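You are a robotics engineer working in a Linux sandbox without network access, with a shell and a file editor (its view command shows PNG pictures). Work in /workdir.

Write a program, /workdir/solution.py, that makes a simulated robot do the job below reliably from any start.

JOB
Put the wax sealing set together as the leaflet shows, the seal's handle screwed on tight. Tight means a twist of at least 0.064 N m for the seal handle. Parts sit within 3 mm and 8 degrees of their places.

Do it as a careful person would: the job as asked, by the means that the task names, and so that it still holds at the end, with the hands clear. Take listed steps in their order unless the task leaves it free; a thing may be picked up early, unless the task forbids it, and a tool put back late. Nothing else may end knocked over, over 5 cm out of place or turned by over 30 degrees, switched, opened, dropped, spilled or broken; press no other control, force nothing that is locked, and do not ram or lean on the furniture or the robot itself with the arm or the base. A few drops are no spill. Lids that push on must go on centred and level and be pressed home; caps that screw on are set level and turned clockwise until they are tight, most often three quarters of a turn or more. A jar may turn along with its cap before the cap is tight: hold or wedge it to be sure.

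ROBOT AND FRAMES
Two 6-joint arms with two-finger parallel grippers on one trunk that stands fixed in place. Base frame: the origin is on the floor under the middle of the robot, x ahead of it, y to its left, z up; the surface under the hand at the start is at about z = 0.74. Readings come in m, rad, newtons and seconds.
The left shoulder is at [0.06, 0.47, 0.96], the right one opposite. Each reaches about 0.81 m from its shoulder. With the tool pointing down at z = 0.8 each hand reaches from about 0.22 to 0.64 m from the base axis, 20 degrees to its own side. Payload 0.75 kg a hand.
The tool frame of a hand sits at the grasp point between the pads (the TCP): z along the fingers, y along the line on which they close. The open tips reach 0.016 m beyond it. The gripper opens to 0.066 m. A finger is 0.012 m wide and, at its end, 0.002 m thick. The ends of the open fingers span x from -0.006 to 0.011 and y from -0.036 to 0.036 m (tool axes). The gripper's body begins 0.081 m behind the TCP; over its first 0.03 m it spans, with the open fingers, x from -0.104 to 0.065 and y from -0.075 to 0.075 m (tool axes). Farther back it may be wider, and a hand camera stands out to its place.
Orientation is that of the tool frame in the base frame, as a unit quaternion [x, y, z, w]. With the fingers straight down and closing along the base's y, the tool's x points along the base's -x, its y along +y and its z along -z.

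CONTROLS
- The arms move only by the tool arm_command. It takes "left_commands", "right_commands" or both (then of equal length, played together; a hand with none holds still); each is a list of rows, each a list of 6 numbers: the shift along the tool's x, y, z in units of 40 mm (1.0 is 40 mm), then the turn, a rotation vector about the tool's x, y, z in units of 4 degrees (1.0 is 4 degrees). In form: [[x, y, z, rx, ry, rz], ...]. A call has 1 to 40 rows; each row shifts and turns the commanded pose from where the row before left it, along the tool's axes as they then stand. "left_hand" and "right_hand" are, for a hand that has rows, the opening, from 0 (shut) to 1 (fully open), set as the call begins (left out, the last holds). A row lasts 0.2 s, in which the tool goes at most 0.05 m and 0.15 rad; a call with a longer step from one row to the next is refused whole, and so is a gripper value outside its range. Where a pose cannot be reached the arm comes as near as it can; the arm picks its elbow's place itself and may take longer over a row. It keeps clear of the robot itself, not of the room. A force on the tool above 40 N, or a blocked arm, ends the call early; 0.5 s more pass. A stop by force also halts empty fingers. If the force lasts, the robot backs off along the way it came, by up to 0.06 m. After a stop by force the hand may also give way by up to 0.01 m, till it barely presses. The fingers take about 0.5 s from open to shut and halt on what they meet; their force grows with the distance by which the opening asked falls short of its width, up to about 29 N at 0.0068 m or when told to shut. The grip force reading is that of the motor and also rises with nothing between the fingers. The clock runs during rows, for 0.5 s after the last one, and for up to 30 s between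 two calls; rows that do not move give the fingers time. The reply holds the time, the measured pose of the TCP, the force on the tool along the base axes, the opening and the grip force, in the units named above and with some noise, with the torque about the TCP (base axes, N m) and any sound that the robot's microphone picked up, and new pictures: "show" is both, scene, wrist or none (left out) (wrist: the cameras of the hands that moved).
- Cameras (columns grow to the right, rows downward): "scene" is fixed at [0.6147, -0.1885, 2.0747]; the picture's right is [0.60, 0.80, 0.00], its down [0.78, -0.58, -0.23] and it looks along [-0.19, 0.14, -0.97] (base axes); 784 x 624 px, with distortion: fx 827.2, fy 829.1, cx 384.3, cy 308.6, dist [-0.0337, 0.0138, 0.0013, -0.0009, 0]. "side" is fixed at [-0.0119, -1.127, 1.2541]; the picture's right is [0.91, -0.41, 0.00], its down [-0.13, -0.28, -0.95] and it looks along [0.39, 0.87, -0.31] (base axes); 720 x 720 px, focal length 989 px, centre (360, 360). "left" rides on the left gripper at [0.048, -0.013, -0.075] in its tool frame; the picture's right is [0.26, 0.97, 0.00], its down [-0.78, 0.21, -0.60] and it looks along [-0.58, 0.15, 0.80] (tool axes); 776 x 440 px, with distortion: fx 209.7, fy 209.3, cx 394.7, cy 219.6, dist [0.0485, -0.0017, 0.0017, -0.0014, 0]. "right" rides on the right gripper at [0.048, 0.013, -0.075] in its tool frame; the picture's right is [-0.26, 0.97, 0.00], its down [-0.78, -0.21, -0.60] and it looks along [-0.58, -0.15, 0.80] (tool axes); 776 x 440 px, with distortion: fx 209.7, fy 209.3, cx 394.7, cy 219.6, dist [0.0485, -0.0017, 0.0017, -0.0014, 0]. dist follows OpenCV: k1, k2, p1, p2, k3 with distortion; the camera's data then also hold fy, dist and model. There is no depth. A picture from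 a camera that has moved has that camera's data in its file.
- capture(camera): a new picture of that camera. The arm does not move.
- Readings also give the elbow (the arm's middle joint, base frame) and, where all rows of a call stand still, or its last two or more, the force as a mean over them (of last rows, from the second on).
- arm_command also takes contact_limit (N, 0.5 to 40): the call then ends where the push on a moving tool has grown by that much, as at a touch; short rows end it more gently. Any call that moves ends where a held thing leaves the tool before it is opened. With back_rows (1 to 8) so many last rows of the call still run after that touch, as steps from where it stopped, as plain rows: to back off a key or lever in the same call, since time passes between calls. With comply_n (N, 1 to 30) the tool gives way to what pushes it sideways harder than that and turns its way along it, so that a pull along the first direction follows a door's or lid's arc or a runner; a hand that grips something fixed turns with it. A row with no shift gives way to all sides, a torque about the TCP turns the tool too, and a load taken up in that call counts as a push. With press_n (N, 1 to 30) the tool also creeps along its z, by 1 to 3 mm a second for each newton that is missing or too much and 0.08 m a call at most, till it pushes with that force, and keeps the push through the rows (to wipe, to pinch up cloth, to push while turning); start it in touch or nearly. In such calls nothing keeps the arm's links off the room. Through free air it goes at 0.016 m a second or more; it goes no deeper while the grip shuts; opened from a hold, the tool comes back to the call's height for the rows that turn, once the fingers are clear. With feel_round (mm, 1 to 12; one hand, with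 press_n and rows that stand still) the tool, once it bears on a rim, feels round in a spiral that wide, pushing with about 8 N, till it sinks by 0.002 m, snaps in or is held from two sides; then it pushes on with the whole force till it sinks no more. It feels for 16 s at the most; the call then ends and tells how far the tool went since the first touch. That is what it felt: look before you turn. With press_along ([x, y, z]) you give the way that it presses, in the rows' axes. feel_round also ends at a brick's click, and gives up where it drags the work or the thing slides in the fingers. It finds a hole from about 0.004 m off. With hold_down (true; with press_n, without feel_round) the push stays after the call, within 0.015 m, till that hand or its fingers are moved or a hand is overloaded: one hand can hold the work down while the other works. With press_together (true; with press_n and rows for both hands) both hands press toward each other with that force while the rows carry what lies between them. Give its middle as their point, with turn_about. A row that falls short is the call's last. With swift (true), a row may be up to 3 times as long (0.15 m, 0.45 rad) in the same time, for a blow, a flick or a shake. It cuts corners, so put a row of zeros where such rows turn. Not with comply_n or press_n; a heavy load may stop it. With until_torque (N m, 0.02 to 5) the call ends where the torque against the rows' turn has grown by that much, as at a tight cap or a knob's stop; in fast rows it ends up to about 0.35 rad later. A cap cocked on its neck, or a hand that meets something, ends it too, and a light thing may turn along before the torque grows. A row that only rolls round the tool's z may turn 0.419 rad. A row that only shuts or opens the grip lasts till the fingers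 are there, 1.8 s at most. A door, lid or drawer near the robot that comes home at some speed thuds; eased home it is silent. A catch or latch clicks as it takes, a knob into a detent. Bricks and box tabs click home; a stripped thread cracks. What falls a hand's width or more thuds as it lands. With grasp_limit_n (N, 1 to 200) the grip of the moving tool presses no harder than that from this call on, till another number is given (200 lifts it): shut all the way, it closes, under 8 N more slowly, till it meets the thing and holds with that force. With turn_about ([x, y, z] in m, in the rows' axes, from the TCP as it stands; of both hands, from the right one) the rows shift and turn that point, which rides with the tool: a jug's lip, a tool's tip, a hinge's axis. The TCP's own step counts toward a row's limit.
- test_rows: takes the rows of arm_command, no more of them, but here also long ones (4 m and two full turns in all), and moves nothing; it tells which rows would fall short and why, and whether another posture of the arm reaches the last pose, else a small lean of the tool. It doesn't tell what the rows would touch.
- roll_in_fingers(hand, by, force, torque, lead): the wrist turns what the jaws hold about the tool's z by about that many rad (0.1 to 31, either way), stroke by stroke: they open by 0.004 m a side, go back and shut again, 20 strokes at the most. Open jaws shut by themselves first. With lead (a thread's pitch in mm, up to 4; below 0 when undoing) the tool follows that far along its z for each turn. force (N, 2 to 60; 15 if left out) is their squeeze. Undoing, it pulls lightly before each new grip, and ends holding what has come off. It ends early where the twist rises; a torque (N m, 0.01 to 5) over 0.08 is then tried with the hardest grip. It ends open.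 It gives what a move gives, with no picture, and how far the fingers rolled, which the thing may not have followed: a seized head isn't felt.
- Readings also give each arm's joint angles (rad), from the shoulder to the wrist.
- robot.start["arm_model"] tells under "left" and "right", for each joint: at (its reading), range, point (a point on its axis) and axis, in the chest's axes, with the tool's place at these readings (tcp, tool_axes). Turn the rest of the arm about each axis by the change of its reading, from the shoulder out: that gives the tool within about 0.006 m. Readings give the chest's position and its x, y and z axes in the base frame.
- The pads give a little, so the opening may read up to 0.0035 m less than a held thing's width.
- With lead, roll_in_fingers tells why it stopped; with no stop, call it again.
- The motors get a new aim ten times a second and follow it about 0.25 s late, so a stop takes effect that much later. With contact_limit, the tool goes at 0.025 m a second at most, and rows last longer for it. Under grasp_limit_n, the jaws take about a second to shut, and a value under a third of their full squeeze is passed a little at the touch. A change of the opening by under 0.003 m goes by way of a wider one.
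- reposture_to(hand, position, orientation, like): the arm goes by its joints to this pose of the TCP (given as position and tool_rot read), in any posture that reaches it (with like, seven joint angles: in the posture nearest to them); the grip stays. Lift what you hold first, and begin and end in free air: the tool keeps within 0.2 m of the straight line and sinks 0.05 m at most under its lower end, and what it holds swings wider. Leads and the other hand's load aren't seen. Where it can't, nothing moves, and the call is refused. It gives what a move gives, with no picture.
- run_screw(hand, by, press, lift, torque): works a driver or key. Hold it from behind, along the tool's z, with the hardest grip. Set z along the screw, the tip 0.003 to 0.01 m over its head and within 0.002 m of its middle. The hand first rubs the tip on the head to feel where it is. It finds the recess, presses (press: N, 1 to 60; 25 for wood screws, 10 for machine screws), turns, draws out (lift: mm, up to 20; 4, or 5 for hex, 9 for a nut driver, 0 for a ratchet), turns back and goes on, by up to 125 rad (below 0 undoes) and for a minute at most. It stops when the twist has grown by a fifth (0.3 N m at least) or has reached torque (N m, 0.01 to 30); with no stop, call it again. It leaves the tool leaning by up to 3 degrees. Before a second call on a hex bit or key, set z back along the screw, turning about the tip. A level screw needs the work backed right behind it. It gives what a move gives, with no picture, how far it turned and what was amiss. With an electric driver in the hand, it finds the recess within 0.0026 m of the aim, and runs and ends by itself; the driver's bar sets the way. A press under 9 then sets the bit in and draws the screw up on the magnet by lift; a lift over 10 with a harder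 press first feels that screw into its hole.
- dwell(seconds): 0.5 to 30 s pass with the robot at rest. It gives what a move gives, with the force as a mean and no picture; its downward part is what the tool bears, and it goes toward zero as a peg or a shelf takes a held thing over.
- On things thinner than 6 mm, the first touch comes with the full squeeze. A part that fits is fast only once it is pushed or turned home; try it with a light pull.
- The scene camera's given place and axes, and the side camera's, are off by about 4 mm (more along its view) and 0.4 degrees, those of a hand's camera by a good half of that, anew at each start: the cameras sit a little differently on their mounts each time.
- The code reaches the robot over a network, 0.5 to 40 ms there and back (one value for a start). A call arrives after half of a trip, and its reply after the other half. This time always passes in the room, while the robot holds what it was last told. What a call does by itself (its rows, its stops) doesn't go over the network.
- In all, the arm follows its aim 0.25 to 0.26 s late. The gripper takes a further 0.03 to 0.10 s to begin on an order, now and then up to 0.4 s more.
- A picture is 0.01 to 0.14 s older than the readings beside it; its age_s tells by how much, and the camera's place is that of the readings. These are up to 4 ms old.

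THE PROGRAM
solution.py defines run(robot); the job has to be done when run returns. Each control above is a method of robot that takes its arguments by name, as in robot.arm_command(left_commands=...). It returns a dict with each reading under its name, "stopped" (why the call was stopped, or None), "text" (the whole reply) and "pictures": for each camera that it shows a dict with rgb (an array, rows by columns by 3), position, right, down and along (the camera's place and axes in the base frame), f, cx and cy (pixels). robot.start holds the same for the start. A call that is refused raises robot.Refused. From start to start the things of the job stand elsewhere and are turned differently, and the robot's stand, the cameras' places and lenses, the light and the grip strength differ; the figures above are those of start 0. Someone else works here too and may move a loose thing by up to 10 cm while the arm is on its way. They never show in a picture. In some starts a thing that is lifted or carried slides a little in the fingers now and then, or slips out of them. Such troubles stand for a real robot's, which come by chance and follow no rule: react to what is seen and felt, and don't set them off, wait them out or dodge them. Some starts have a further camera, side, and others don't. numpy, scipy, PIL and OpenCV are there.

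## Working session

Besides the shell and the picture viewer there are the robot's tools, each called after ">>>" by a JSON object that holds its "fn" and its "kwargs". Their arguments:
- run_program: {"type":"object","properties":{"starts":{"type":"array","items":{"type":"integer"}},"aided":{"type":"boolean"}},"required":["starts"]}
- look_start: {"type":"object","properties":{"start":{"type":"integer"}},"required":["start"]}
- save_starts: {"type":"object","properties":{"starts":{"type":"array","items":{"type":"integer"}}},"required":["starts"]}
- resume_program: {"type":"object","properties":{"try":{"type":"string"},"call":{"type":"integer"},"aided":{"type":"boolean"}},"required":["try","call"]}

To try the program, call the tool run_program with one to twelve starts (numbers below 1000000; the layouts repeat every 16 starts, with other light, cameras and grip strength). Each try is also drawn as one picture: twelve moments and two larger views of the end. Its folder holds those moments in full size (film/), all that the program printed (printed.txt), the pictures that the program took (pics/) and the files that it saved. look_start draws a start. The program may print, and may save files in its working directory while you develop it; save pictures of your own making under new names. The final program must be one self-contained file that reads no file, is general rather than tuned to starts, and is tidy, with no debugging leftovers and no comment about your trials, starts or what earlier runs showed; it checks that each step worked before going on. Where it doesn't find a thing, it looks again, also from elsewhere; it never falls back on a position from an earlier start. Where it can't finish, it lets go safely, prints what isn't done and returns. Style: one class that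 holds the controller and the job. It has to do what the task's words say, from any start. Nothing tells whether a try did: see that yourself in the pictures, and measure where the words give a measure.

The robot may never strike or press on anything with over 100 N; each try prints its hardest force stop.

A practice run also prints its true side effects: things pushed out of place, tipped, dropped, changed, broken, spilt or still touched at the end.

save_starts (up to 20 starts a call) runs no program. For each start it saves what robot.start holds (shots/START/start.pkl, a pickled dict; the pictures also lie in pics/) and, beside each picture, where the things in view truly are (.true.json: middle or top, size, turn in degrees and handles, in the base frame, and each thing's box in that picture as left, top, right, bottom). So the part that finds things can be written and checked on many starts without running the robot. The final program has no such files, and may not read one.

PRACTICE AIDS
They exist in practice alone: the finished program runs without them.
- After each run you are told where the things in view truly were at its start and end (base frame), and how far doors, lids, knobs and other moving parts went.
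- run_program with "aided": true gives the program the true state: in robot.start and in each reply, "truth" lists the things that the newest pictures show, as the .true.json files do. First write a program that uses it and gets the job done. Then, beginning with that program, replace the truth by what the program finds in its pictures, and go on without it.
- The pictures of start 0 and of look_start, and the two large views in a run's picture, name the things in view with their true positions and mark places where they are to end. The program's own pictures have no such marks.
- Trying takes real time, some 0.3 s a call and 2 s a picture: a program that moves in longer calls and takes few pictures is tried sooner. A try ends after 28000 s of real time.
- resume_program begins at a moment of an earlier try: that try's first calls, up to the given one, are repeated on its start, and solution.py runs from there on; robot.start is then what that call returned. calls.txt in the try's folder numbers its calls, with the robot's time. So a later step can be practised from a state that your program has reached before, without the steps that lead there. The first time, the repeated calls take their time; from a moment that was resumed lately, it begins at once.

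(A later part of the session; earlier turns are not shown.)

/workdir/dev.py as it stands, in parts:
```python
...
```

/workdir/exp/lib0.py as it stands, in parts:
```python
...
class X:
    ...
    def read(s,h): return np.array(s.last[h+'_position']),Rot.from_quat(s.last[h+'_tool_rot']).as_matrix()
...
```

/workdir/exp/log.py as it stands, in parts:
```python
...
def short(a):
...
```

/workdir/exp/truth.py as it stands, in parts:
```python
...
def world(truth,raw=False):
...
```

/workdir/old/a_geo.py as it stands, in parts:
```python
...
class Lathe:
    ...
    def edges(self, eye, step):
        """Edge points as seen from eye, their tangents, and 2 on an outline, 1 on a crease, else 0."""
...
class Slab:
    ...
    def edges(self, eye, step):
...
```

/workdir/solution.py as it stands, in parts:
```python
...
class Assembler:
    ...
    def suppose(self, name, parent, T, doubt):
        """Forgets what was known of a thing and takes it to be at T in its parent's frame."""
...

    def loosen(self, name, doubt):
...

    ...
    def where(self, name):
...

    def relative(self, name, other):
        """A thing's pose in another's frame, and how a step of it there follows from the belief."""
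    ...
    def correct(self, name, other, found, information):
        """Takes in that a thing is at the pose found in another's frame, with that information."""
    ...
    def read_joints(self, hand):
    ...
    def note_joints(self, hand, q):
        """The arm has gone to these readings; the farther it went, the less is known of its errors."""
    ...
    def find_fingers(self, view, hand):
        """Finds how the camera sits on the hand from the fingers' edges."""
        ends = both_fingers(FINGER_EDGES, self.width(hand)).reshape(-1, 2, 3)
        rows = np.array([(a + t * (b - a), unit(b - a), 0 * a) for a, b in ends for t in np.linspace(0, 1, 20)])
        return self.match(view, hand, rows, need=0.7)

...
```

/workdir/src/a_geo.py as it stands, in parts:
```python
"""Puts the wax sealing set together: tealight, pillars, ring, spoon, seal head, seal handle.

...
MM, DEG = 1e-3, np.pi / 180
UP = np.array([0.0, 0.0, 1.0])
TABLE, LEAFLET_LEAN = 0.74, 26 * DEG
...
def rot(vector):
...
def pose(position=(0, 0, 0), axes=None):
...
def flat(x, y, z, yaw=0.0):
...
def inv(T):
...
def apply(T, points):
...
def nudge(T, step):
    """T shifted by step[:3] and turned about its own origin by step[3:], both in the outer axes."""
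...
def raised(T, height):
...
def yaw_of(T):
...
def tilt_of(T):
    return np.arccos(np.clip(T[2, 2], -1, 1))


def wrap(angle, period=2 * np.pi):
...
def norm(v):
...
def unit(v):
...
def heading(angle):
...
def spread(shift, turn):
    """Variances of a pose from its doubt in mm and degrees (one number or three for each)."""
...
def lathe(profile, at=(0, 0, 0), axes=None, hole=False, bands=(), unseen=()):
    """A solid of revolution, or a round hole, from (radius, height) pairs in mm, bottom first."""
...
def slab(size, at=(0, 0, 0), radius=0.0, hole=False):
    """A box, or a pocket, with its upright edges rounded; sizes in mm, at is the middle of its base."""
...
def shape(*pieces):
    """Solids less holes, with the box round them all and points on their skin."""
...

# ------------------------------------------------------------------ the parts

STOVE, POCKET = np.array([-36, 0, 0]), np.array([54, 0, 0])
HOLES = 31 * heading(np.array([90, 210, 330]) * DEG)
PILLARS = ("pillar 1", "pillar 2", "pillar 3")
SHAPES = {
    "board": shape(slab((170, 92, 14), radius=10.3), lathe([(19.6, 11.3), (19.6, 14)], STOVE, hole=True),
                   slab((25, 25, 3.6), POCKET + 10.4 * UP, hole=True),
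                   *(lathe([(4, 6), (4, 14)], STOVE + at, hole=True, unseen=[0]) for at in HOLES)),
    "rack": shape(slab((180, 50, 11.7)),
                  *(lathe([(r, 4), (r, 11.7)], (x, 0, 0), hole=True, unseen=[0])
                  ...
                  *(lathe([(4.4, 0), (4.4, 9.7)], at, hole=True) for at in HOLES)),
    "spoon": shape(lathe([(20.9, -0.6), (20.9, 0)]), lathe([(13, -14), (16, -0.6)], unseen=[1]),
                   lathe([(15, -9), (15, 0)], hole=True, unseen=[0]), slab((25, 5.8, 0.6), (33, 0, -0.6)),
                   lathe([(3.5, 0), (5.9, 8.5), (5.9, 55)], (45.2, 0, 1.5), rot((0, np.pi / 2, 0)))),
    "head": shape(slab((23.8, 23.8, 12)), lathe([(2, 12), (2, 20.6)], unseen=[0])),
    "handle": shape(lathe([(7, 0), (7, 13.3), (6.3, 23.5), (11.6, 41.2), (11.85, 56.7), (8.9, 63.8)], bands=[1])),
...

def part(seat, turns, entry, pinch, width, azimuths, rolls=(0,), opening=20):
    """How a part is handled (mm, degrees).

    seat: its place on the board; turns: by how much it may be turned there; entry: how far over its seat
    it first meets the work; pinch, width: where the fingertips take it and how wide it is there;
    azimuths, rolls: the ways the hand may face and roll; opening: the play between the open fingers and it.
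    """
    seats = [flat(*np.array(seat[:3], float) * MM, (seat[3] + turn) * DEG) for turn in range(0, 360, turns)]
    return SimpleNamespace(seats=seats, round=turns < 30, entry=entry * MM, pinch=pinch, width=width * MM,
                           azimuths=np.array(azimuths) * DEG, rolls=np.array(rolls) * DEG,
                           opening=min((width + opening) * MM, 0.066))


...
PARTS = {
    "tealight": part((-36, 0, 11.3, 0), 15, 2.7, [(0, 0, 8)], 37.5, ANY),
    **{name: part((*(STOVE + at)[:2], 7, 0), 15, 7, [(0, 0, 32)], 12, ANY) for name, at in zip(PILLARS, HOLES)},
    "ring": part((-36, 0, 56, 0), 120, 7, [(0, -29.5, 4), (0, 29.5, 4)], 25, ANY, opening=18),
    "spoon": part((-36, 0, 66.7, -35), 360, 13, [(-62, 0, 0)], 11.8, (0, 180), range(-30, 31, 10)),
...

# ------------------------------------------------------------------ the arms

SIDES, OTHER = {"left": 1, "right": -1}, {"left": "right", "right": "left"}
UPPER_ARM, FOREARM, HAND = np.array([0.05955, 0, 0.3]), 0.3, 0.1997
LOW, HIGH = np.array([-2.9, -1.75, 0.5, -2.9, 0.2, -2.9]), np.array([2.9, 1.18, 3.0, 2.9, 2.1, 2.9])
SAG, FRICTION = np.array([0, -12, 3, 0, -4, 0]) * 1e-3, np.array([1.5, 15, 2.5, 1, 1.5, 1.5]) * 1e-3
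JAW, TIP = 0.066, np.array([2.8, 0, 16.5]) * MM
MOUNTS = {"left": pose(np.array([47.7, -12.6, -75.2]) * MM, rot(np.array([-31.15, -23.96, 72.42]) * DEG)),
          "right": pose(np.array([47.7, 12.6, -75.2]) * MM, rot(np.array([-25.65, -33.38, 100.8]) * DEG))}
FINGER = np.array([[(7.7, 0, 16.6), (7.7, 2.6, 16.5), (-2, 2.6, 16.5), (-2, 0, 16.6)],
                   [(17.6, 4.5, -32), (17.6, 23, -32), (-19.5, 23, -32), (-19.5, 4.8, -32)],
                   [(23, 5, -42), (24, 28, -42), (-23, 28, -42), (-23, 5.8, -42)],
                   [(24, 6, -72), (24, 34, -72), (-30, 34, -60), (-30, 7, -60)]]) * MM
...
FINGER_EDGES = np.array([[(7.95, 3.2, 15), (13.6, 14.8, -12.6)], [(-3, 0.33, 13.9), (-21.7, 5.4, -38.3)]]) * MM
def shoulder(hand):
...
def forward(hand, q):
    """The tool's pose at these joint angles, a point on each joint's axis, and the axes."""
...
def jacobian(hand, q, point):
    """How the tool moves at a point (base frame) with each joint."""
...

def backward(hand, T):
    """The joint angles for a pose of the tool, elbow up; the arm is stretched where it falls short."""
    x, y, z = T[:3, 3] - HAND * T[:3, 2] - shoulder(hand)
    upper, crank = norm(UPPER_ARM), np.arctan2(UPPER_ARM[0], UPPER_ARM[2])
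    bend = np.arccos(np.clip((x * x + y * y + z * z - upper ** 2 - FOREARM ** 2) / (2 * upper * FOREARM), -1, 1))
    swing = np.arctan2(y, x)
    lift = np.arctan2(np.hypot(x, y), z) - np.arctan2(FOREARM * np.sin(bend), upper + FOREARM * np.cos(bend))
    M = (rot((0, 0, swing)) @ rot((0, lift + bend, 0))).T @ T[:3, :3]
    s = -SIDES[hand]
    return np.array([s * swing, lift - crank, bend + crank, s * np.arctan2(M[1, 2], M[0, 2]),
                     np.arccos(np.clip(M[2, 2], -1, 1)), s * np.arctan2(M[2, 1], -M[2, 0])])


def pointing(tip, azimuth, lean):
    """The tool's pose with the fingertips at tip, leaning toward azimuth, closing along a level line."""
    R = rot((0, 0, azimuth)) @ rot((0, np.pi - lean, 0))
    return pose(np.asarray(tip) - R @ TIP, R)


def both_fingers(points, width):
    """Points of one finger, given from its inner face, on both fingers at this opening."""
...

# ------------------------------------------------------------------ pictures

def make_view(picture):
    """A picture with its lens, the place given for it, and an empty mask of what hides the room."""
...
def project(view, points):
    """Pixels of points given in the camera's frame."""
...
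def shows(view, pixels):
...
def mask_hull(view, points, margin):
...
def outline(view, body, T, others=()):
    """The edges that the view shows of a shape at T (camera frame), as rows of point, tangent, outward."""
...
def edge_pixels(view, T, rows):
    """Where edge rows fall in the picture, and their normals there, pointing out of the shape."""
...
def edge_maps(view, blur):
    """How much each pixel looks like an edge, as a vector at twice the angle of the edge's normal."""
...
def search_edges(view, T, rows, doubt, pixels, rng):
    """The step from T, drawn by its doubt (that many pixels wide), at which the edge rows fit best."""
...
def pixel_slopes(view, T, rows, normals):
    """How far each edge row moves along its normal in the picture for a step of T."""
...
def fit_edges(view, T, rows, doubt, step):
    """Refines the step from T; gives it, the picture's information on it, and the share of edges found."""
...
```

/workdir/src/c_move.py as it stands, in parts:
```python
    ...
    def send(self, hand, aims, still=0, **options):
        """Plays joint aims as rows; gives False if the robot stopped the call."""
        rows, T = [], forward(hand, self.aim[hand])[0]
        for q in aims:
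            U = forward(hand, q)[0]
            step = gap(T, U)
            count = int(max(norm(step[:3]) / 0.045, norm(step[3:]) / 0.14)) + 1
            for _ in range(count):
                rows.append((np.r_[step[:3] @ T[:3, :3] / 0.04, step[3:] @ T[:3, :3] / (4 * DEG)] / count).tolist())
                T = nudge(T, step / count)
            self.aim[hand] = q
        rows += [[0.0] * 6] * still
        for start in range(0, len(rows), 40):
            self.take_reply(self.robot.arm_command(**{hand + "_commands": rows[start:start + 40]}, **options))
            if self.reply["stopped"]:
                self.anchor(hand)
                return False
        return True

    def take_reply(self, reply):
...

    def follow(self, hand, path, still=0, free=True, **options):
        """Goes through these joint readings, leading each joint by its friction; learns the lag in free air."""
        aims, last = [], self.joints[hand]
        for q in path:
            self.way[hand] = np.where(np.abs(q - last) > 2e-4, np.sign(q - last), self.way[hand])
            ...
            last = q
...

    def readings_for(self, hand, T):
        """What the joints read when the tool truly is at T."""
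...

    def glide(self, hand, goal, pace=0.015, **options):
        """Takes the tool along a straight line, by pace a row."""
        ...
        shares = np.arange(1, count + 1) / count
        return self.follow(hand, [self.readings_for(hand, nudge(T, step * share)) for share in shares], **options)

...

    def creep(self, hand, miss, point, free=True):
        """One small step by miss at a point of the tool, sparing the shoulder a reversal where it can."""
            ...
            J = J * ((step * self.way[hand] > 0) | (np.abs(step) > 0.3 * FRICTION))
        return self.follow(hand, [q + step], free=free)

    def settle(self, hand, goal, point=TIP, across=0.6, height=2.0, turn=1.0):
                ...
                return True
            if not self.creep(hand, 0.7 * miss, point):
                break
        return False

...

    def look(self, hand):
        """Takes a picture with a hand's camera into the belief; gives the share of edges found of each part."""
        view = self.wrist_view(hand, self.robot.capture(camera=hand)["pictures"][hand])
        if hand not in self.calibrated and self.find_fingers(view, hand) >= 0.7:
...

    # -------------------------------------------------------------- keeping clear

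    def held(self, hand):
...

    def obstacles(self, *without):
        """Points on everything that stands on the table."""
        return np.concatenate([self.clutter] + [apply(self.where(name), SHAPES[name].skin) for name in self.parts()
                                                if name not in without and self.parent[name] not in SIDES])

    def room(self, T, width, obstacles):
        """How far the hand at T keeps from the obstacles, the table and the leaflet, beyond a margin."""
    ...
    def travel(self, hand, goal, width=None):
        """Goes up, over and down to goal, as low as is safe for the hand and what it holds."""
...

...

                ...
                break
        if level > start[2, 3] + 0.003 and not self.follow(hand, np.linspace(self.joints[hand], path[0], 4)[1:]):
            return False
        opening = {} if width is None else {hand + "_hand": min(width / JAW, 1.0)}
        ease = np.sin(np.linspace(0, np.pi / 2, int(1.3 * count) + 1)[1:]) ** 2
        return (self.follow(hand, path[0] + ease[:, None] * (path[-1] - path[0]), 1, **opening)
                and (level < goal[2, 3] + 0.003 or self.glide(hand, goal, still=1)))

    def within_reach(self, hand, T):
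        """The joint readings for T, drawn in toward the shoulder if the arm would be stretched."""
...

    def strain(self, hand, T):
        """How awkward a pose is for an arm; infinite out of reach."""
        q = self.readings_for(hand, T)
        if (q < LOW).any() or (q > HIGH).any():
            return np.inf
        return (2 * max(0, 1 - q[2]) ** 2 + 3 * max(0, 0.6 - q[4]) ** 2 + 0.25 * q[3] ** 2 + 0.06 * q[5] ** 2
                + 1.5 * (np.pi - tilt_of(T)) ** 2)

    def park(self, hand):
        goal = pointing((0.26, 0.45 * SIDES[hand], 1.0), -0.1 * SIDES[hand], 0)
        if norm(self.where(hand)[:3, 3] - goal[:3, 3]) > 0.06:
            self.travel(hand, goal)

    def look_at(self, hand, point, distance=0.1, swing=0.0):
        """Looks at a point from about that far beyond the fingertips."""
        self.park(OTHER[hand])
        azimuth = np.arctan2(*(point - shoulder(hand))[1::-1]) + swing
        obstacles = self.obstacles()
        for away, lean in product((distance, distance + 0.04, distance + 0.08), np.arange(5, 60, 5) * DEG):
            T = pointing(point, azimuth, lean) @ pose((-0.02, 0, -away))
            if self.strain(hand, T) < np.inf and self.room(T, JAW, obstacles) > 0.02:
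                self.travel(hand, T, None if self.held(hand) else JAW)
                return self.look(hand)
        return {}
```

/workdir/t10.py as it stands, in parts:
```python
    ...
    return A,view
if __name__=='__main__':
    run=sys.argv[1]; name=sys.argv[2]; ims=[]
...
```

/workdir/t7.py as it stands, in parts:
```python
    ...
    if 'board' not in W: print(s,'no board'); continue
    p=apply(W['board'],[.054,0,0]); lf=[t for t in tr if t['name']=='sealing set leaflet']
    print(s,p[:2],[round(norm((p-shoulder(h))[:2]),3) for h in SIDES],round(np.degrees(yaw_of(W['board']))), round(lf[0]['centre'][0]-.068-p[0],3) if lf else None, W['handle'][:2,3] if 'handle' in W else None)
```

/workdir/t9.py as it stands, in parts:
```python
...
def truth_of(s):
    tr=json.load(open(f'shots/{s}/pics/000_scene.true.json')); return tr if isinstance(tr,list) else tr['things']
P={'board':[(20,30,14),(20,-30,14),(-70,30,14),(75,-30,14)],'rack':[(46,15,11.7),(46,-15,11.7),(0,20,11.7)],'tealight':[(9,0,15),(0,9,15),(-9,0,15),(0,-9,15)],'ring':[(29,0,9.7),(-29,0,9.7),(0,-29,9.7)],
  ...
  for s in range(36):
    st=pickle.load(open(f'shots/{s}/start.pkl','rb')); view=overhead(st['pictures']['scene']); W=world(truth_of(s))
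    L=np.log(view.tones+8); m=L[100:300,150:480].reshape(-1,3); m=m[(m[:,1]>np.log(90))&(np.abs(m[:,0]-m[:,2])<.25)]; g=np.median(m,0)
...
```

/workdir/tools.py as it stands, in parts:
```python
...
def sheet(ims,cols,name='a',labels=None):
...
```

View /workdir/v/a.png

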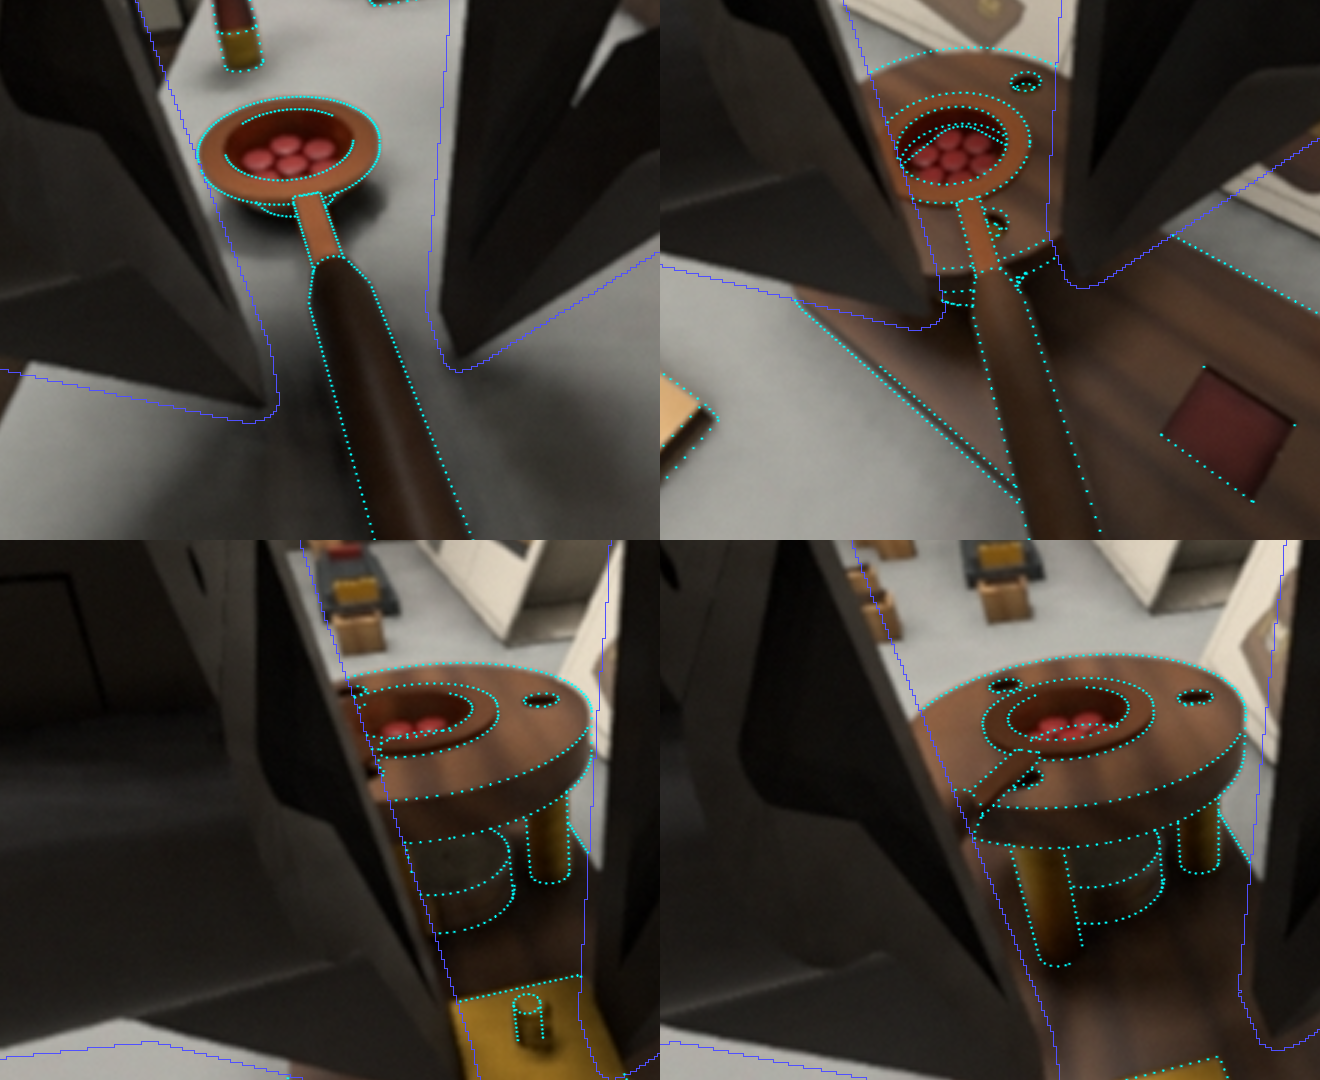

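```bash
cd /workdir && mkdir -p old/src1 && cp src/*.py old/src1/ && python - <<'EOF'
s=open('src/a_geo.py').read()
a=s.index('    "spoon": shape('); b=s.index('    "head": shape(')
s=s[:a]+'''    "spoon": shape(lathe([(20.9, -1.8), (20.9, 0)]), lathe([(10, -14), (16, -1.8)], unseen=[1]),
                   lathe([(14.8, -1), (14.8, 0)], hole=True, unseen=[0]), slab((24.5, 5.7, 1.8), (32.9, 0, -1.8)),
                   lathe([(3.5, 0), (5.7, 7), (5.7, 55.3)], (44.9, 0, 0.3), rot((0, 88 * DEG, 0)))),
'''+s[b:]
a=s.index('\n\n\ndef part('); b=s.index('# ------------------------------------------------------------------ the arms')
s=s[:a]+'''

def part(seat, turns, entry, pinch, width, azimuths=range(0, 360, 15), rolls=(0,), opening=20):
    """How a part is handled (mm, degrees).

    seat: its place on the board; turns: by how much it may be turned there; entry: how far over its seat
    it first meets the work; pinch, width: where the fingertips take it, seen along the hand's azimuth, and
    how wide it is there; rolls: how the hand may roll; opening: the play between it and the open fingers.
    """
    grasps = [pointing(rot((0, 0, azimuth * DEG)) @ at * MM + 3 * MM * np.sin(2 * lean) / 2 * UP, azimuth * DEG, lean)
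              @ pose(TIP) @ pose(axes=rot((roll * DEG, 0, 0))) @ pose(-TIP)
              for at, azimuth, lean, roll in product(pinch, azimuths, np.arange(0, 91, 5) * DEG, rolls)]
    seats = [flat(*np.array(seat[:3], float) * MM, (seat[3] + turn) * DEG) for turn in range(0, 360, turns)]
    return SimpleNamespace(seats=np.array(seats), grasps=np.array(grasps), turns=turns * DEG, entry=entry * MM,
                           width=width * MM, opening=min((width + opening) * MM, JAW))


PARTS = {
    "tealight": part((-36, 0, 11.3, 0), 15, 2.7, [(0, 0, 8)], 37.5),
    **{name: part((*(STOVE + at)[:2], 7, 0), 15, 7, [(0, 0, 30)], 12) for name, at in zip(PILLARS, HOLES)},
    "ring": part((-36, 0, 56, 0), 120, 7, [(0, -29.5, 4), (0, 29.5, 4)], 25, opening=18),
    "spoon": part((-36, 0, 67.5, -35), 360, 12, [(62, 0, -2), (-62, 0, -2)], 11.4, (0, 180), range(-30, 31, 10)),
    "head": part((54, 0, 10.4, 0), 90, 3.6, [(0, 0, 7.5)], 24, (0, 90, 180, 270)),
    "handle": part((54, 0, 27.3, 0), 15, 3.7, [(0, 0, 43)], 23.5),
}
KNOB, PAD, HANDLE_HOME = np.array([0, 0, 49]) * MM, np.array([0, 0, 8]) * MM, 22.4 * MM

'''+s[b:]
# the arms come before the parts' handling
a=s.index('\n\ndef part('); b=s.index('# ------------------------------------------------------------------ the arms'); c=s.index('# ------------------------------------------------------------------ pictures')
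p0=s.index('# ------------------------------------------------------------------ the parts')
s=s[:p0]+s[b:c]+s[p0:a]+s[a:b]+'\n'+s[c:]
a=s.index('def backward('); b=s.index('def pointing(')
s=s[:a]+'''def backward(hand, T):
    """The joint angles for poses of the tool, elbow up; the arm is stretched where it falls short."""
    x, y, z = np.moveaxis(T[..., :3, 3] - HAND * T[..., :3, 2] - shoulder(hand), -1, 0)
    upper, crank = norm(UPPER_ARM), np.arctan2(UPPER_ARM[0], UPPER_ARM[2])
    bend = np.arccos(np.clip((x * x + y * y + z * z - upper ** 2 - FOREARM ** 2) / (2 * upper * FOREARM), -1, 1))
    swing = np.arctan2(y, x)
    lift = np.arctan2(np.hypot(x, y), z) - np.arctan2(FOREARM * np.sin(bend), upper + FOREARM * np.cos(bend))
    out, sine, cosine = heading(swing), np.sin(lift + bend)[..., None], np.cos(lift + bend)[..., None]
    M = np.stack([cosine * out - sine * UP, np.cross(UP, out), sine * out + cosine * UP], -2) @ T[..., :3, :3]
    s = -SIDES[hand]
    return np.stack([s * swing, lift - crank, bend + crank, s * np.arctan2(M[..., 1, 2], M[..., 0, 2]),
                     tilt_of(M), s * np.arctan2(M[..., 2, 1], -M[..., 2, 0])], -1)


def bearing(hand, point):
    """The azimuth of a point as seen from a shoulder."""
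    return np.arctan2(*(point - shoulder(hand))[1::-1])


'''+s[b:]
s=s.replace("return np.arccos(np.clip(T[2, 2], -1, 1))","return np.arccos(np.clip(T[..., 2, 2], -1, 1))")
s=s.replace("np.array([-2.9, -1.75, 0.5,","np.array([-2.9, -1.75, 0.55,")
s=s.replace("JAW, TIP = 0.066,","STIFFNESS = np.array([43, 265, 227, 20, 70, 10])\nJAW, TIP = 0.066,")
s=s.replace('''def part(seat, turns, entry, pinch, width, azimuths=range(0, 360, 15), rolls=(0,), opening=20):''','''def part(seat, turns, entry, pinch, width, aside=(0,), azimuths=range(0, 360, 15), rolls=(0,), opening=20):''')
s=s.replace('''it first meets the work; pinch, width: where the fingertips take it, seen along the hand's azimuth, and
    how wide it is there; rolls: how the hand may roll; opening: the play between it and the open fingers.
    """
    grasps = [pointing(rot((0, 0, azimuth * DEG)) @ at * MM + 3 * MM * np.sin(2 * lean) / 2 * UP, azimuth * DEG, lean)
              @ pose(TIP) @ pose(axes=rot((roll * DEG, 0, 0))) @ pose(-TIP)
              for at, azimuth, lean, roll in product(pinch, azimuths, np.arange(0, 91, 5) * DEG, rolls)]''','''it first meets the work; pinch, width: where the fingertips take it, and how wide it is there;
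    aside, azimuths, rolls: how the hand may stand off, face and roll; opening: the play of the open fingers.
    """
    grasps = [pointing((pinch + off * heading((azimuth + 90) * DEG) + 2 * np.sin(2 * lean) * UP) * MM, azimuth * DEG, lean)
              @ pose(TIP) @ pose(axes=rot((roll * DEG, 0, 0))) @ pose(-TIP)
              for off, azimuth, lean, roll in product(aside, azimuths, np.arange(0, 91, 5) * DEG, rolls)]''')
s=s.replace("[(0, 0, 8)], 37.5","(0, 0, 8), 37.5").replace("[(0, 0, 30)], 12","(0, 0, 30), 12").replace("[(0, -29.5, 4), (0, 29.5, 4)], 25,","(0, 0, 4), 25, (-29.5, 29.5),")
s=s.replace("[(62, 0, -2), (-62, 0, -2)], 11.4, (0, 180)","(62, 0, -2), 11.4, (0,), (0, 180)").replace("[(0, 0, 7.5)], 24, (0, 90, 180, 270)","(0, 0, 7.5), 24, (0,), (0, 90, 180, 270)").replace("[(0, 0, 43)], 23.5","(0, 0, 43), 23.5")
open('src/a_geo.py','w').write(s)
EOF
cat > src/a_scene.py <<'EOF'


# ------------------------------------------------------------------ the table from above

GRAIN, CORNER, EXTENT = 1.5 * MM, np.array([0.78, 0.48]), (640, 380)
DARK_WOOD, LIGHT_WOOD = [(0.22, -0.13, -0.5, 0.1, 0.09, 0.35)], [(0.19, -0.28, 0.08, 0.09, 0.1, 0.25)]
WHITE, RED = [(0.02, -0.04, 0.45, 0.08, 0.1, 0.17)], [(0.65, -0.1, -0.8, 0.25, 0.18, 0.45)]
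BRASS = [(0.25, -1.0, -0.1, 0.15, 0.3, 0.55), (0.1, -0.5, 0.45, 0.15, 0.3, 0.15), *WHITE]
BARE = [(0, 0, -0.15, 0.06, 0.06, 0.4)]


def looks(tint, patches, period, *rests):
    """How a thing shows from above: its colour at these points, after what turn it looks the same, how it lies.

    A tint lists log(red / green), log(blue / green) and log(green) against the table, then their tolerances.
    A rest is a height and a pitch (mm, degrees).
    """
    return SimpleNamespace(tint=np.array(tint), patches=np.array(patches) * MM, period=period * DEG,
                           rests=[pose((0, 0, z * MM), rot((0, pitch * DEG, 0))) for z, pitch in rests])


def circle(radius, height, count=8):
    return radius * heading((np.arange(count) + 0.5) * 2 * np.pi / count) + height * UP


LOOKS = {
    "board": looks(DARK_WOOD, list(product((15, 30, 75), (-35, -22, 22, 35), [14])), 360, (0, 0)),
    "rack": looks(LIGHT_WOOD, list(product((-84, -46, 0, 46, 84), (-18, 18), [11.7])), 360, (0, 0)),
    "ring": looks(DARK_WOOD, circle(23, 9.7), 120, (0, 0)),
    "spoon": looks(RED, circle(6, -5), 360, (15, 6.6)),
    "tealight": looks(WHITE, circle(11, 15), 0, (0, 0)),
    "handle": looks(RED, circle(5, 52), 0, (0, 0), (7, 83.5)),
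    "head": looks(BRASS, circle(8, 12), 90, (0, 0)),
    **dict.fromkeys(PILLARS, looks(BRASS, [(0, 0, z) for z in range(12, 45, 8)], 0, (6, 90), (0, 0))),
}


def on_table(column, row):
    return np.stack(np.broadcast_arrays(CORNER[0] - GRAIN * row, CORNER[1] - GRAIN * column, TABLE), -1)


def lifted(points, eye, height):
    """Where the rays from eye to these points pass that high over the table."""
    return eye + (points - eye) * (1 - height / (eye[2] - TABLE))


def overhead(view, T):
    """The view of a camera at T, redrawn as if it looked straight down, with its colours against the table's."""
    points = on_table(*np.meshgrid(*map(np.arange, EXTENT)))
    source = project(view, apply(inv(T), points)).astype(np.float32)
    cy, cx = (CORNER - T[:2, 3]) / GRAIN
    top = make_view(dict(rgb=cv2.remap(view.rgb, source, None, cv2.INTER_CUBIC), position=T[:3, 3], cx=cx, cy=cy,
                         right=(0, -1, 0), down=(-1, 0, 0), along=(0, 0, -1), f=(T[2, 3] - TABLE) / GRAIN))
    top.masked[~shows(view, source)] = 1
    colours = np.log(top.tones + 8) @ np.array([[1, 0, 0], [-1, -1, 1], [0, 1, 0]], np.float32)
    middle = (np.abs(points[..., :2] - (0.47, 0)) < (0.12, 0.3)).all(-1) & (top.masked == 0)
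    top.colours = colours - np.median(colours[middle], 0)
    return top


def tinted(colours, tint):
    """How well colours fit a tint, from 0 to 1."""
    return np.max([np.exp(-0.5 * (((colours - t[:3]) / t[3:]) ** 2).sum(-1)) for t in np.array(tint, np.float32)], 0)


def likely_places(top, name, rest, count=5):
    """The poses on the table at which a thing, resting that way, best fits the view from above."""
    look, eye, back = LOOKS[name], top.given[:3, 3], inv(top.given)
    body = SHAPES[name]
    period = look.period if tilt_of(rest) < 0.5 else 2 * np.pi
    anchor = apply(rest, look.patches.mean(0))
    middle = np.r_[np.clip(eye[:2], (0.4, -0.1), (0.5, 0.1)), TABLE]
    reach = norm(apply(rest, body.skin)[:, :2] - anchor[:2]).max()
    half = int(reach / GRAIN / (1 - 0.07 / (eye[2] - TABLE))) + 16
    layers = np.dstack([edge_maps(top, 1), 0.4 * tinted(top.colours, look.tint)])
    layers = cv2.copyMakeBorder(layers, *[half] * 4, cv2.BORDER_CONSTANT)
    yaws = np.linspace(0, period, int(period * reach / (3 * GRAIN)) + 1, endpoint=False)
    unmasked = SimpleNamespace(**{**vars(top), "masked": 0 * top.masked})
    scores = []
    for yaw in yaws:
        T = back @ flat(*middle, yaw) @ pose(anchor * [-1, -1, 0]) @ rest
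        origin = project(top, apply(T, look.patches.mean(0)))
        pixels, normals = edge_pixels(top, T, outline(unmasked, body, T))
        x, y = normals.T
        template = np.zeros((2 * half + 1, 2 * half + 1, 3), np.float32)
        for at, values in ((pixels, np.c_[x * x - y * y, 2 * x * y, 0 * x]), (project(top, apply(T, look.patches)), UP)):
            column, row = np.clip(np.rint(at - origin).astype(int) + half, 0, 2 * half).T
            np.add.at(template, (row, column), values / len(at))
        scores.append(cv2.matchTemplate(layers, template, cv2.TM_CCORR))
    best = np.max(scores, 0)
    rows, columns = np.nonzero((best == cv2.dilate(best, np.ones((15, 15)))) & (best > 0.3))
    for row, column in sorted(zip(rows, columns), key=lambda at: -best[at])[:3 * count]:
        yaw = yaws[np.argmax([score[row, column] for score in scores])]
        x, y, _ = lifted(on_table(column, row), eye, anchor[2])
        yield flat(x, y, TABLE, yaw) @ pose(anchor * [-1, -1, 0]) @ rest


def leaflet_foot(top, board):
    """How far ahead the leaflet stands: the first long edge across the table behind the board."""
    far, y = apply(board, SHAPES["board"].skin)[:, 0].max(), np.linspace(-0.17, 0.17, 110)
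    feet, slants = np.arange(far + 0.008, far + 0.16, GRAIN), np.linspace(-0.1, 0.1, 21)
    x = feet[:, None, None] + slants[:, None] * y
    pixels = np.stack(np.broadcast_arrays(CORNER[1] - board[1, 3] - y, CORNER[0] - x), -1) / GRAIN
    level = -cv2.remap(edge_maps(top, 1)[..., 0], pixels.reshape(-1, len(y), 2).astype(np.float32), None, cv2.INTER_LINEAR)
    lines = level.mean(1).reshape(x.shape[:2]).max(1)
    return feet[np.argmax(lines > max(0.2, 0.5 * lines.max()))]
EOF
cat > src/b_belief.py <<'EOF'


BLOCKS = [hand + suffix for hand in SIDES for suffix in (" joints", "", " camera")] + ["scene", *SHAPES]
SLOT = {name: slice(6 * i, 6 * i + 6) for i, name in enumerate(BLOCKS)}
FIT_DOUBT, NO_DOUBT = spread(0.1, 0.1), spread(0, 0)
SHIFTED, SLID = spread((4, 4, 0.3), (0.3, 0.3, 6)), spread((2.5, 0.3, 2.5), (1, 7, 1))
FOUND, PLAIN = 0.55, 0.75
RELEASE, FIRM_TWIST = 0.014, 0.12


class Assembler:
    """The controller and the job. A step that fails raises RuntimeError, and is tried again."""

    def __init__(self, robot):
        self.robot, self.reply = robot, robot.start
        self.rng = np.random.default_rng(0)
        self.local, self.parent = {}, {}
        self.cov = np.zeros((6 * len(BLOCKS),) * 2)
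        self.offset = {hand: np.zeros(6) for hand in SIDES}
        self.joints = {hand: self.read_joints(hand) for hand in SIDES}
        self.aim = {hand: self.joints[hand].copy() for hand in SIDES}
        self.lag = {hand: SAG.copy() for hand in SIDES}
        self.way = {hand: np.zeros(6) for hand in SIDES}
        for hand in SIDES:
            self.suppose(hand, None, pose(), spread(1, 0.2))
            self.suppose(hand + " camera", hand, MOUNTS[hand], spread(2.3, 0.2))
            self.loosen(hand + " joints", np.diag(np.repeat([1.2, 2.8], 3) * DEG) ** 2)
        self.suppose("scene", None, make_view(robot.start["pictures"]["scene"]).given, spread((4, 4, 7), 0.4))
        self.calibrated, self.missed, self.tight = set(), [], False
        self.clutter, self.ground, self.leaflet = np.zeros((0, 3)), np.zeros((0, 3)), 0.59

EOF
sed -n '/# -------------------------------------------------------------- the belief/,/# -------------------------------------------------------------- seeing/p' old/src1/b_belief.py >> src/b_belief.py
cat >> src/b_belief.py <<'EOF'

    def parts(self):
        return [name for name in SHAPES if name in self.local]

    def edges_of(self, view, name, T=None):
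        """The edge rows that the view should show of a thing, where it is believed to be or at T."""
        back = inv(self.where(view.camera))
        others = [(SHAPES[other], back @ self.where(other)) for other in self.parts() if other != name]
        return outline(view, SHAPES[name], back @ (self.where(name) if T is None else T), others)

    def measure(self, view, name, rows, extra=NO_DOUBT):
        """Fits a thing's edge rows to the picture, within the belief's doubt and an extra one of its own."""
        T, J = self.relative(name, view.camera)
        own = J[:, SLOT[name]]
        fit = locate(view, T, rows, J @ self.cov @ J.T + own @ extra @ own.T, self.rng)
        fit.extra = extra
        return fit

    def accept(self, view, name, fit):
        self.loosen(name, fit.extra)
        self.correct(name, view.camera, fit.pose, fit.information)

    def take_in(self, view, needed=()):
        """Matches every part that the view shows enough of, the plainest first; gives those found.

        A needed part that fits poorly is sought more widely.
        """
        counts = {name: len(self.edges_of(view, name)) for name in self.parts()}
        found = []
        for name in sorted(counts, key=counts.get, reverse=True):
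            if counts[name] < 20 or len(rows := self.edges_of(view, name)) < 20:
                continue
            fit = self.measure(view, name, rows)
            for scale in (0, 1, 5) if name in needed else ():
                if fit.share < PLAIN:
                    wider = self.measure(view, name, rows, scale * (SLID if self.parent[name] in SIDES else SHIFTED))
                    fit = wider if wider.share > max(fit.share + 0.1, FOUND + 0.02 * scale) else fit
            if fit.share >= (FOUND if name in needed else PLAIN):
                self.accept(view, name, fit)
                found.append(name)
        return found

    def find_fingers(self, view, hand):
        """Finds how the camera sits on the hand from the fingers' edges."""
        ends = both_fingers(FINGER_EDGES, self.width(hand)).reshape(-1, 2, 3)
        rows = np.array([(a + t * (b - a), unit(b - a), 0 * a) for a, b in ends for t in np.linspace(0, 1, 20)])
        fit = self.measure(view, hand, rows)
        if fit.share >= PLAIN:
            self.accept(view, hand, fit)
            self.calibrated.add(hand)

    def capture(self, camera):
        """A new view from the scene camera, or from a hand's with the fingers masked."""
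        view = make_view(self.robot.capture(camera=camera)["pictures"][camera])
        view.camera = camera + " camera" * (camera in SIDES)
        if camera in SIDES:
            self.note_joints(camera, backward(camera, view.given @ inv(MOUNTS[camera])))
            if camera not in self.calibrated:
                self.find_fingers(view, camera)
            for finger in apply(inv(self.local[view.camera]), both_fingers(FINGER, self.width(camera))):
                for k in range(len(finger) - 1):
                    mask_hull(view, finger[k:k + 2], 3)
        return view

    def look(self, hand, *needed):
        """Takes a picture with a hand's camera into the belief; it has to show the needed parts."""
        if name := self.held(hand):
            self.loosen(name, spread(0.15, 0.3))
        found = self.take_in(self.capture(hand), needed)
        for name in set(needed) - set(found):
            raise RuntimeError(f"the {name} does not show where it should be")
        return found
EOF
cat >> src/a_geo.py <<'EOF'


def locate(view, T, rows, doubt, rng):
    """Finds edge rows near the pose T (camera frame): the pose, the information on it, the share of edges."""
    doubt = doubt + spread(0.1, 0.1)
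    slopes = pixel_slopes(view, T, rows, edge_pixels(view, T, rows)[1])
    pixels = np.sqrt(np.mean((slopes @ doubt * slopes).sum(1)))
    step = search_edges(view, T, rows, doubt, pixels, rng) if pixels > 0.9 else np.zeros(6)
    step, information, share = fit_edges(view, T, rows, doubt, step)
    return SimpleNamespace(pose=nudge(T, step), information=information, share=share)
EOF
cat > src/d_find.py <<'EOF'

    # -------------------------------------------------------------- finding things

    def spot(self, view, top, name):
        """Seeks a thing anywhere on the table; gives whether it is found, and then takes it into the belief."""
        look, camera = LOOKS[name], self.where(view.camera)
        turn = np.kron(np.eye(2), camera[:3, :3].T)
        doubt = turn @ spread((2, 2, 0.1), (0.1, 0.1, 3)) @ turn.T
        taken = cKDTree(np.r_[self.obstacles(name, *self.riders(name), clutter=False)[:, :2], [(9, 9)]])
        best, merit = None, 0.3
        for rest in look.rests:
            for place in likely_places(top, name, rest):
                middle = apply(place, look.patches.mean(0))
                if middle[0] > self.leaflet + 0.1 * (name == "board"):
                    continue
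                for T in (place, place @ flat(0, 0, 0, np.pi))[:1 + (name not in PARTS)]:
                    if len(rows := self.edges_of(view, name, T)) < 20:
                        continue
                    fit = locate(view, inv(camera) @ T, rows, doubt, self.rng)
                    T = camera @ fit.pose
                    column, row = np.rint(project(top, apply(inv(top.given) @ T, look.patches))).astype(int).T
                    colours = top.colours[np.clip(row, 0, EXTENT[1] - 1), np.clip(column, 0, EXTENT[0] - 1)]
                    score = fit.share ** 2 * np.sqrt(tinted(colours, look.tint).mean()) * (fit.share >= FOUND)
                    score *= 0.6 if taken.query(middle[:2])[0] < 0.008 else 1
                    score *= 0.7 ** sum(other == name and norm(at - T[:2, 3]) < 0.015 for other, at in self.missed)
                    if score > merit:
                        best, merit = flat(*T[:2, 3], TABLE, yaw_of(T @ inv(rest))) @ rest, score
        if best is None:
            return False
        self.suppose(name, None, best, spread((30, 30, 0.1), (0.05, 0.05, 20)))
        fit = locate(view, inv(camera) @ best, self.edges_of(view, name), doubt, self.rng)
        self.correct(name, view.camera, fit.pose, fit.information)
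        if tilt_of(best) > DEG:
            self.loosen(name, spread(0.5, 1))
        return True

    def riders(self, name):
        return [other for other in self.parts() if self.parent[other] == name]

    def map_table(self, top):
        """Notes the leaflet, the other things on the table, and the table's own extent."""
        self.leaflet = leaflet_foot(top, self.where("board"))
        points = on_table(*np.meshgrid(*map(np.arange, EXTENT)))
        bare = (tinted(cv2.blur(top.colours, (3, 3)), BARE) > 0.3) & (points[..., 0] < self.leaflet - 0.004)
        bare = cv2.morphologyEx(np.uint8(bare & (top.masked == 0)), cv2.MORPH_OPEN, np.ones((5, 5)))
        regions = cv2.findContours(bare, cv2.RETR_EXTERNAL, cv2.CHAIN_APPROX_SIMPLE)[0]
        table = cv2.fillConvexPoly(0 * bare, cv2.convexHull(max(regions, key=cv2.contourArea)), 1)
        inside = cv2.distanceTransform(table, cv2.DIST_L2, 3) * GRAIN
        for name in self.parts():
            mask_hull(top, apply(inv(top.given) @ self.where(name), SHAPES[name].skin), 4)
        other = cv2.morphologyEx(np.uint8((inside > 0.01) & (bare == 0) & (top.masked == 0)), cv2.MORPH_OPEN, np.ones((5, 5)))
        self.clutter = lifted(points[::3, ::3][other[::3, ::3] > 0], top.given[:3, 3], 0.024)
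        self.ground = points[::10, ::10][inside[::10, ::10] > 0.035]

    def review(self, camera, lost):
        """Checks the loose things against a new picture and seeks those that are lost or have moved."""
        view = self.capture(camera)
        seen = self.take_in(view)
        top = overhead(view, self.where(view.camera))
        for name in LOOKS:
            moved = camera == "scene" and name not in seen and self.parent.get(name, name) is None
            if (name in lost or moved) and self.spot(view, top, name):
                lost = lost - {name}
                if name == "board" and camera == "scene":
                    self.leaflet = leaflet_foot(top, self.where(name))
            if name == "rack" and name not in lost and PILLARS[0] not in self.local:
                lost = lost - set(PILLARS)
                for pillar, x in zip(PILLARS, (23, -23, -69)):
                    self.suppose(pillar, name, pose((x * MM, 0, 4.7 * MM)), spread(0.4, 0.7))
        if camera == "scene" and "board" not in lost:
            self.map_table(top)
        return lost

    def survey(self, lost=()):
        """Finds the things on the table: with the scene camera, then with the arms elsewhere, then from the hands."""
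        lost = set(lost)
        for ahead in (0.26, 0.12):
            for hand in SIDES:
                self.park(hand, ahead)
            if not (lost := self.review("scene", lost)):
                return
        for hand, y in product(SIDES, (0.05, 0.25)):
            if lost and self.view_from(hand, np.array([0.45, y * SIDES[hand], TABLE]), 0.18):
                lost = self.review(hand, lost)
        if lost:
            raise RuntimeError("cannot find the " + ", ".join(sorted(lost)))
EOF
python - <<'EOF'
s=open('/workdir/old/src1/c_move.py').read()
a=s.index('    def look(self, hand):'); b=s.index('    # -------------------------------------------------------------- keeping clear')
s=s[:a].rstrip()+'\n\n'+s[b:]
s=s.replace('''        """Plays joint aims as rows; gives False if the robot stopped the call."""''','''        """Plays joint aims as rows."""''')
s=s.replace('''            if self.reply["stopped"]:
                self.anchor(hand)
                return False
        return True
''','''            if why := self.reply["stopped"]:
                self.anchor(hand)
                raise RuntimeError(why)
''')
a=s.index('    def follow('); b=s.index('    def readings_for')
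s=s[:a]+'''    def follow(self, hand, path, still=0, push=0.0, **options):
        """Goes through these joint readings, leading each joint by its friction, and pushing down by so many newtons.

        Without a push it learns the lag from where the arm comes to rest.
        """
        aims, last = [], self.joints[hand]
        for q in path:
            self.way[hand] = np.where(np.abs(q - last) > 2e-4, np.sign(q - last), self.way[hand])
            load = push * jacobian(hand, q, apply(forward(hand, q)[0], TIP))[2]
            aims.append(q + self.lag[hand] + FRICTION * self.way[hand] - load / STIFFNESS)
            last = q
        self.send(hand, aims, still, **options)
        if not push:
            self.lag[hand] = np.clip(self.lag[hand] + 0.8 * (last - self.joints[hand]), SAG - 0.03, SAG + 0.03)

'''+s[b:]
s=s.replace("        return self.follow(hand, [self.readings_for(hand, nudge(T, step * share)) for share in shares], **options)","        self.follow(hand, [self.within_reach(hand, nudge(T, step * share)) for share in shares], **options)")
s=s.replace("def creep(self, hand, miss, point, free=True):","def creep(self, hand, miss, point):").replace("        return self.follow(hand, [q + step], free=free)","        self.follow(hand, [q + step])")
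s=s.replace('''            if not self.creep(hand, 0.7 * miss, point):
                break
''','''            self.creep(hand, 0.7 * miss, point)
''')
s=s.replace('''    def obstacles(self, *without):
        """Points on everything that stands on the table."""
        return np.concatenate([self.clutter] + [apply(self.where(name), SHAPES[name].skin) for name in self.parts()
                                                if name not in without and self.parent[name] not in SIDES])''','''    def obstacles(self, *without, clutter=True):
        """Points on everything that stands on the table."""
        skins = [apply(self.where(name), SHAPES[name].skin) for name in self.parts()
                 if name not in without and self.parent[name] not in SIDES]
        return np.concatenate([self.clutter[:None if clutter else 0], *skins])''')
s=s.replace('''        if level > start[2, 3] + 0.003 and not self.follow(hand, np.linspace(self.joints[hand], path[0], 4)[1:]):
            return False
''','''        if level > start[2, 3] + 0.003:
            self.glide(hand, raised(start, level - start[2, 3]))
''')
s=s.replace('''        return (self.follow(hand, path[0] + ease[:, None] * (path[-1] - path[0]), 1, **opening)
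                and (level < goal[2, 3] + 0.003 or self.glide(hand, goal, still=1)))''','''        self.follow(hand, path[0] + ease[:, None] * (path[-1] - path[0]), 1, **opening)
        if level > goal[2, 3] + 0.003:
            self.glide(hand, goal, still=1)''')
s=s[:s.index('    def strain(')]+'''    def strain(self, hand, T):
        """How awkward poses are for an arm; infinite out of reach."""
        q = self.readings_for(hand, T)
        strain = (np.maximum([0, 0, 1, 0, 0.6, 0] - q, 0) ** 2 @ [0, 0, 3, 0, 3, 0] + q ** 2 @ [0, 0, 0, 0.25, 0, 0.06]
                  + 1.5 * (np.pi - tilt_of(T)) ** 2)
        return np.where(((q >= LOW) & (q <= HIGH)).all(-1), strain, np.inf)

    def park(self, hand, ahead=0.26):
        """Takes a hand out of the other's way and out of the scene camera's view of the work."""
        goal = pointing((ahead, (0.72 - ahead) * SIDES[hand], 0.97), (0.22 - ahead) * -SIDES[hand], 0)
        if norm(self.where(hand)[:3, 3] - goal[:3, 3]) > 0.06:
            self.travel(hand, goal)

    def view_from(self, hand, point, distance):
        """Brings a hand's camera to bear on a point about that far beyond the fingertips; gives whether it could."""
        self.park(OTHER[hand])
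        obstacles = self.obstacles()
        for away, lean in product(distance + np.array([0, 0.04, 0.08]), np.arange(5, 60, 5) * DEG):
            T = pointing(point, bearing(hand, point), lean) @ pose((-0.02, 0, -away))
            if self.strain(hand, T) < np.inf and self.room(T, JAW, obstacles) > 0.03:
                self.travel(hand, T, None if self.held(hand) else JAW)
                return True
        return False
'''
open('/workdir/src/c_move.py','w').write(s)
EOF
rm src/d_hand.py
cat > t12.py <<'EOF'
from dev import *
class Fake:
    def __init__(s,st): s.start=st
    def capture(s,camera): return s.start
def truth_of(s): return json.load(open(f'shots/{s}/pics/000_scene.true.json'))['things']
def test(st,tr,tag):
    A=Assembler(Fake(st)); t=time.time(); lost=A.review('scene',set(LOOKS)); W=world(tr); out=[]
    e0=(A.where('board')-W['board'])[:2,3] if 'board' in A.local else 0
    for n in LOOKS:
        if n[:4]=='pill': continue
        if n in lost: out.append(f'{n}:LOST'); continue
        if n not in W: out.append(f'{n}:?'); continue
        T=A.where(n); d=norm(T[:2,3]-W[n][:2,3]-e0)*1e3; p=LOOKS[n].period; y=np.degrees(wrap(yaw_of(T)-yaw_of(W[n]),p)) if p else 0
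        if d>4 or abs(y)>5 or tilt_of(T)>.3: out.append(f'{n}:{d:.0f}mm,{y:.0f}deg,tilt{tilt_of(T):.1f}')
    lf=[t for t in tr if t['name']=='sealing set leaflet']
    print(tag,f'{time.time()-t:.1f}s',np.round(e0*1e3),f'leaflet {A.leaflet:.3f}',lf and round(lf[0]['centre'][0]-.068,3),*out,flush=True)
    view=A.capture('scene'); top=overhead(view,A.where('scene')); im=top.rgb.copy(); back=inv(top.given)
    for n in A.parts():
        for p in project(top,apply(back@A.where(n),A.edges_of(view,n)[:,0])): cv2.circle(im,tuple(np.int32(np.rint(p))),0,(0,255,255),-1)
    for p in project(top,apply(back,A.clutter)): cv2.circle(im,tuple(np.int32(p)),0,(255,0,255),-1)
    for p in project(top,apply(back,A.ground)): cv2.circle(im,tuple(np.int32(p)),0,(0,160,0),-1)
    r=int((CORNER[0]-A.leaflet)/GRAIN); im[r,::2]=(255,0,0)
    return im[40:]
if __name__=='__main__':
    ss=[int(a) for a in sys.argv[1:]]
    ims=[test(pickle.load(open(f'shots/{s}/start.pkl','rb')),truth_of(s),s) for s in ss]
    sheet(ims[:8],2,labels=ss)
EOF
export OMP_NUM_THREADS=1 OPENBLAS_NUM_THREADS=1; python t12.py 20 23 24 25 26 27 30 31
```

```text
20 113.1s [-1.  7.] leaflet 0.592 0.628 rack:0mm,180deg,tilt0.0
23 101.9s [5. 7.] leaflet 0.591 []
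24 100.1s [ 0. -1.] leaflet 0.590 0.622
25 95.6s [5. 1.] leaflet 0.646 [] rack:0mm,-180deg,tilt0.0
26 104.7s [-2. -9.] leaflet 0.587 0.62 rack:1mm,179deg,tilt0.0
Still running in the background as job /tmp/bash_jobs.1000/e3460b501e73 (pid 2993).
```

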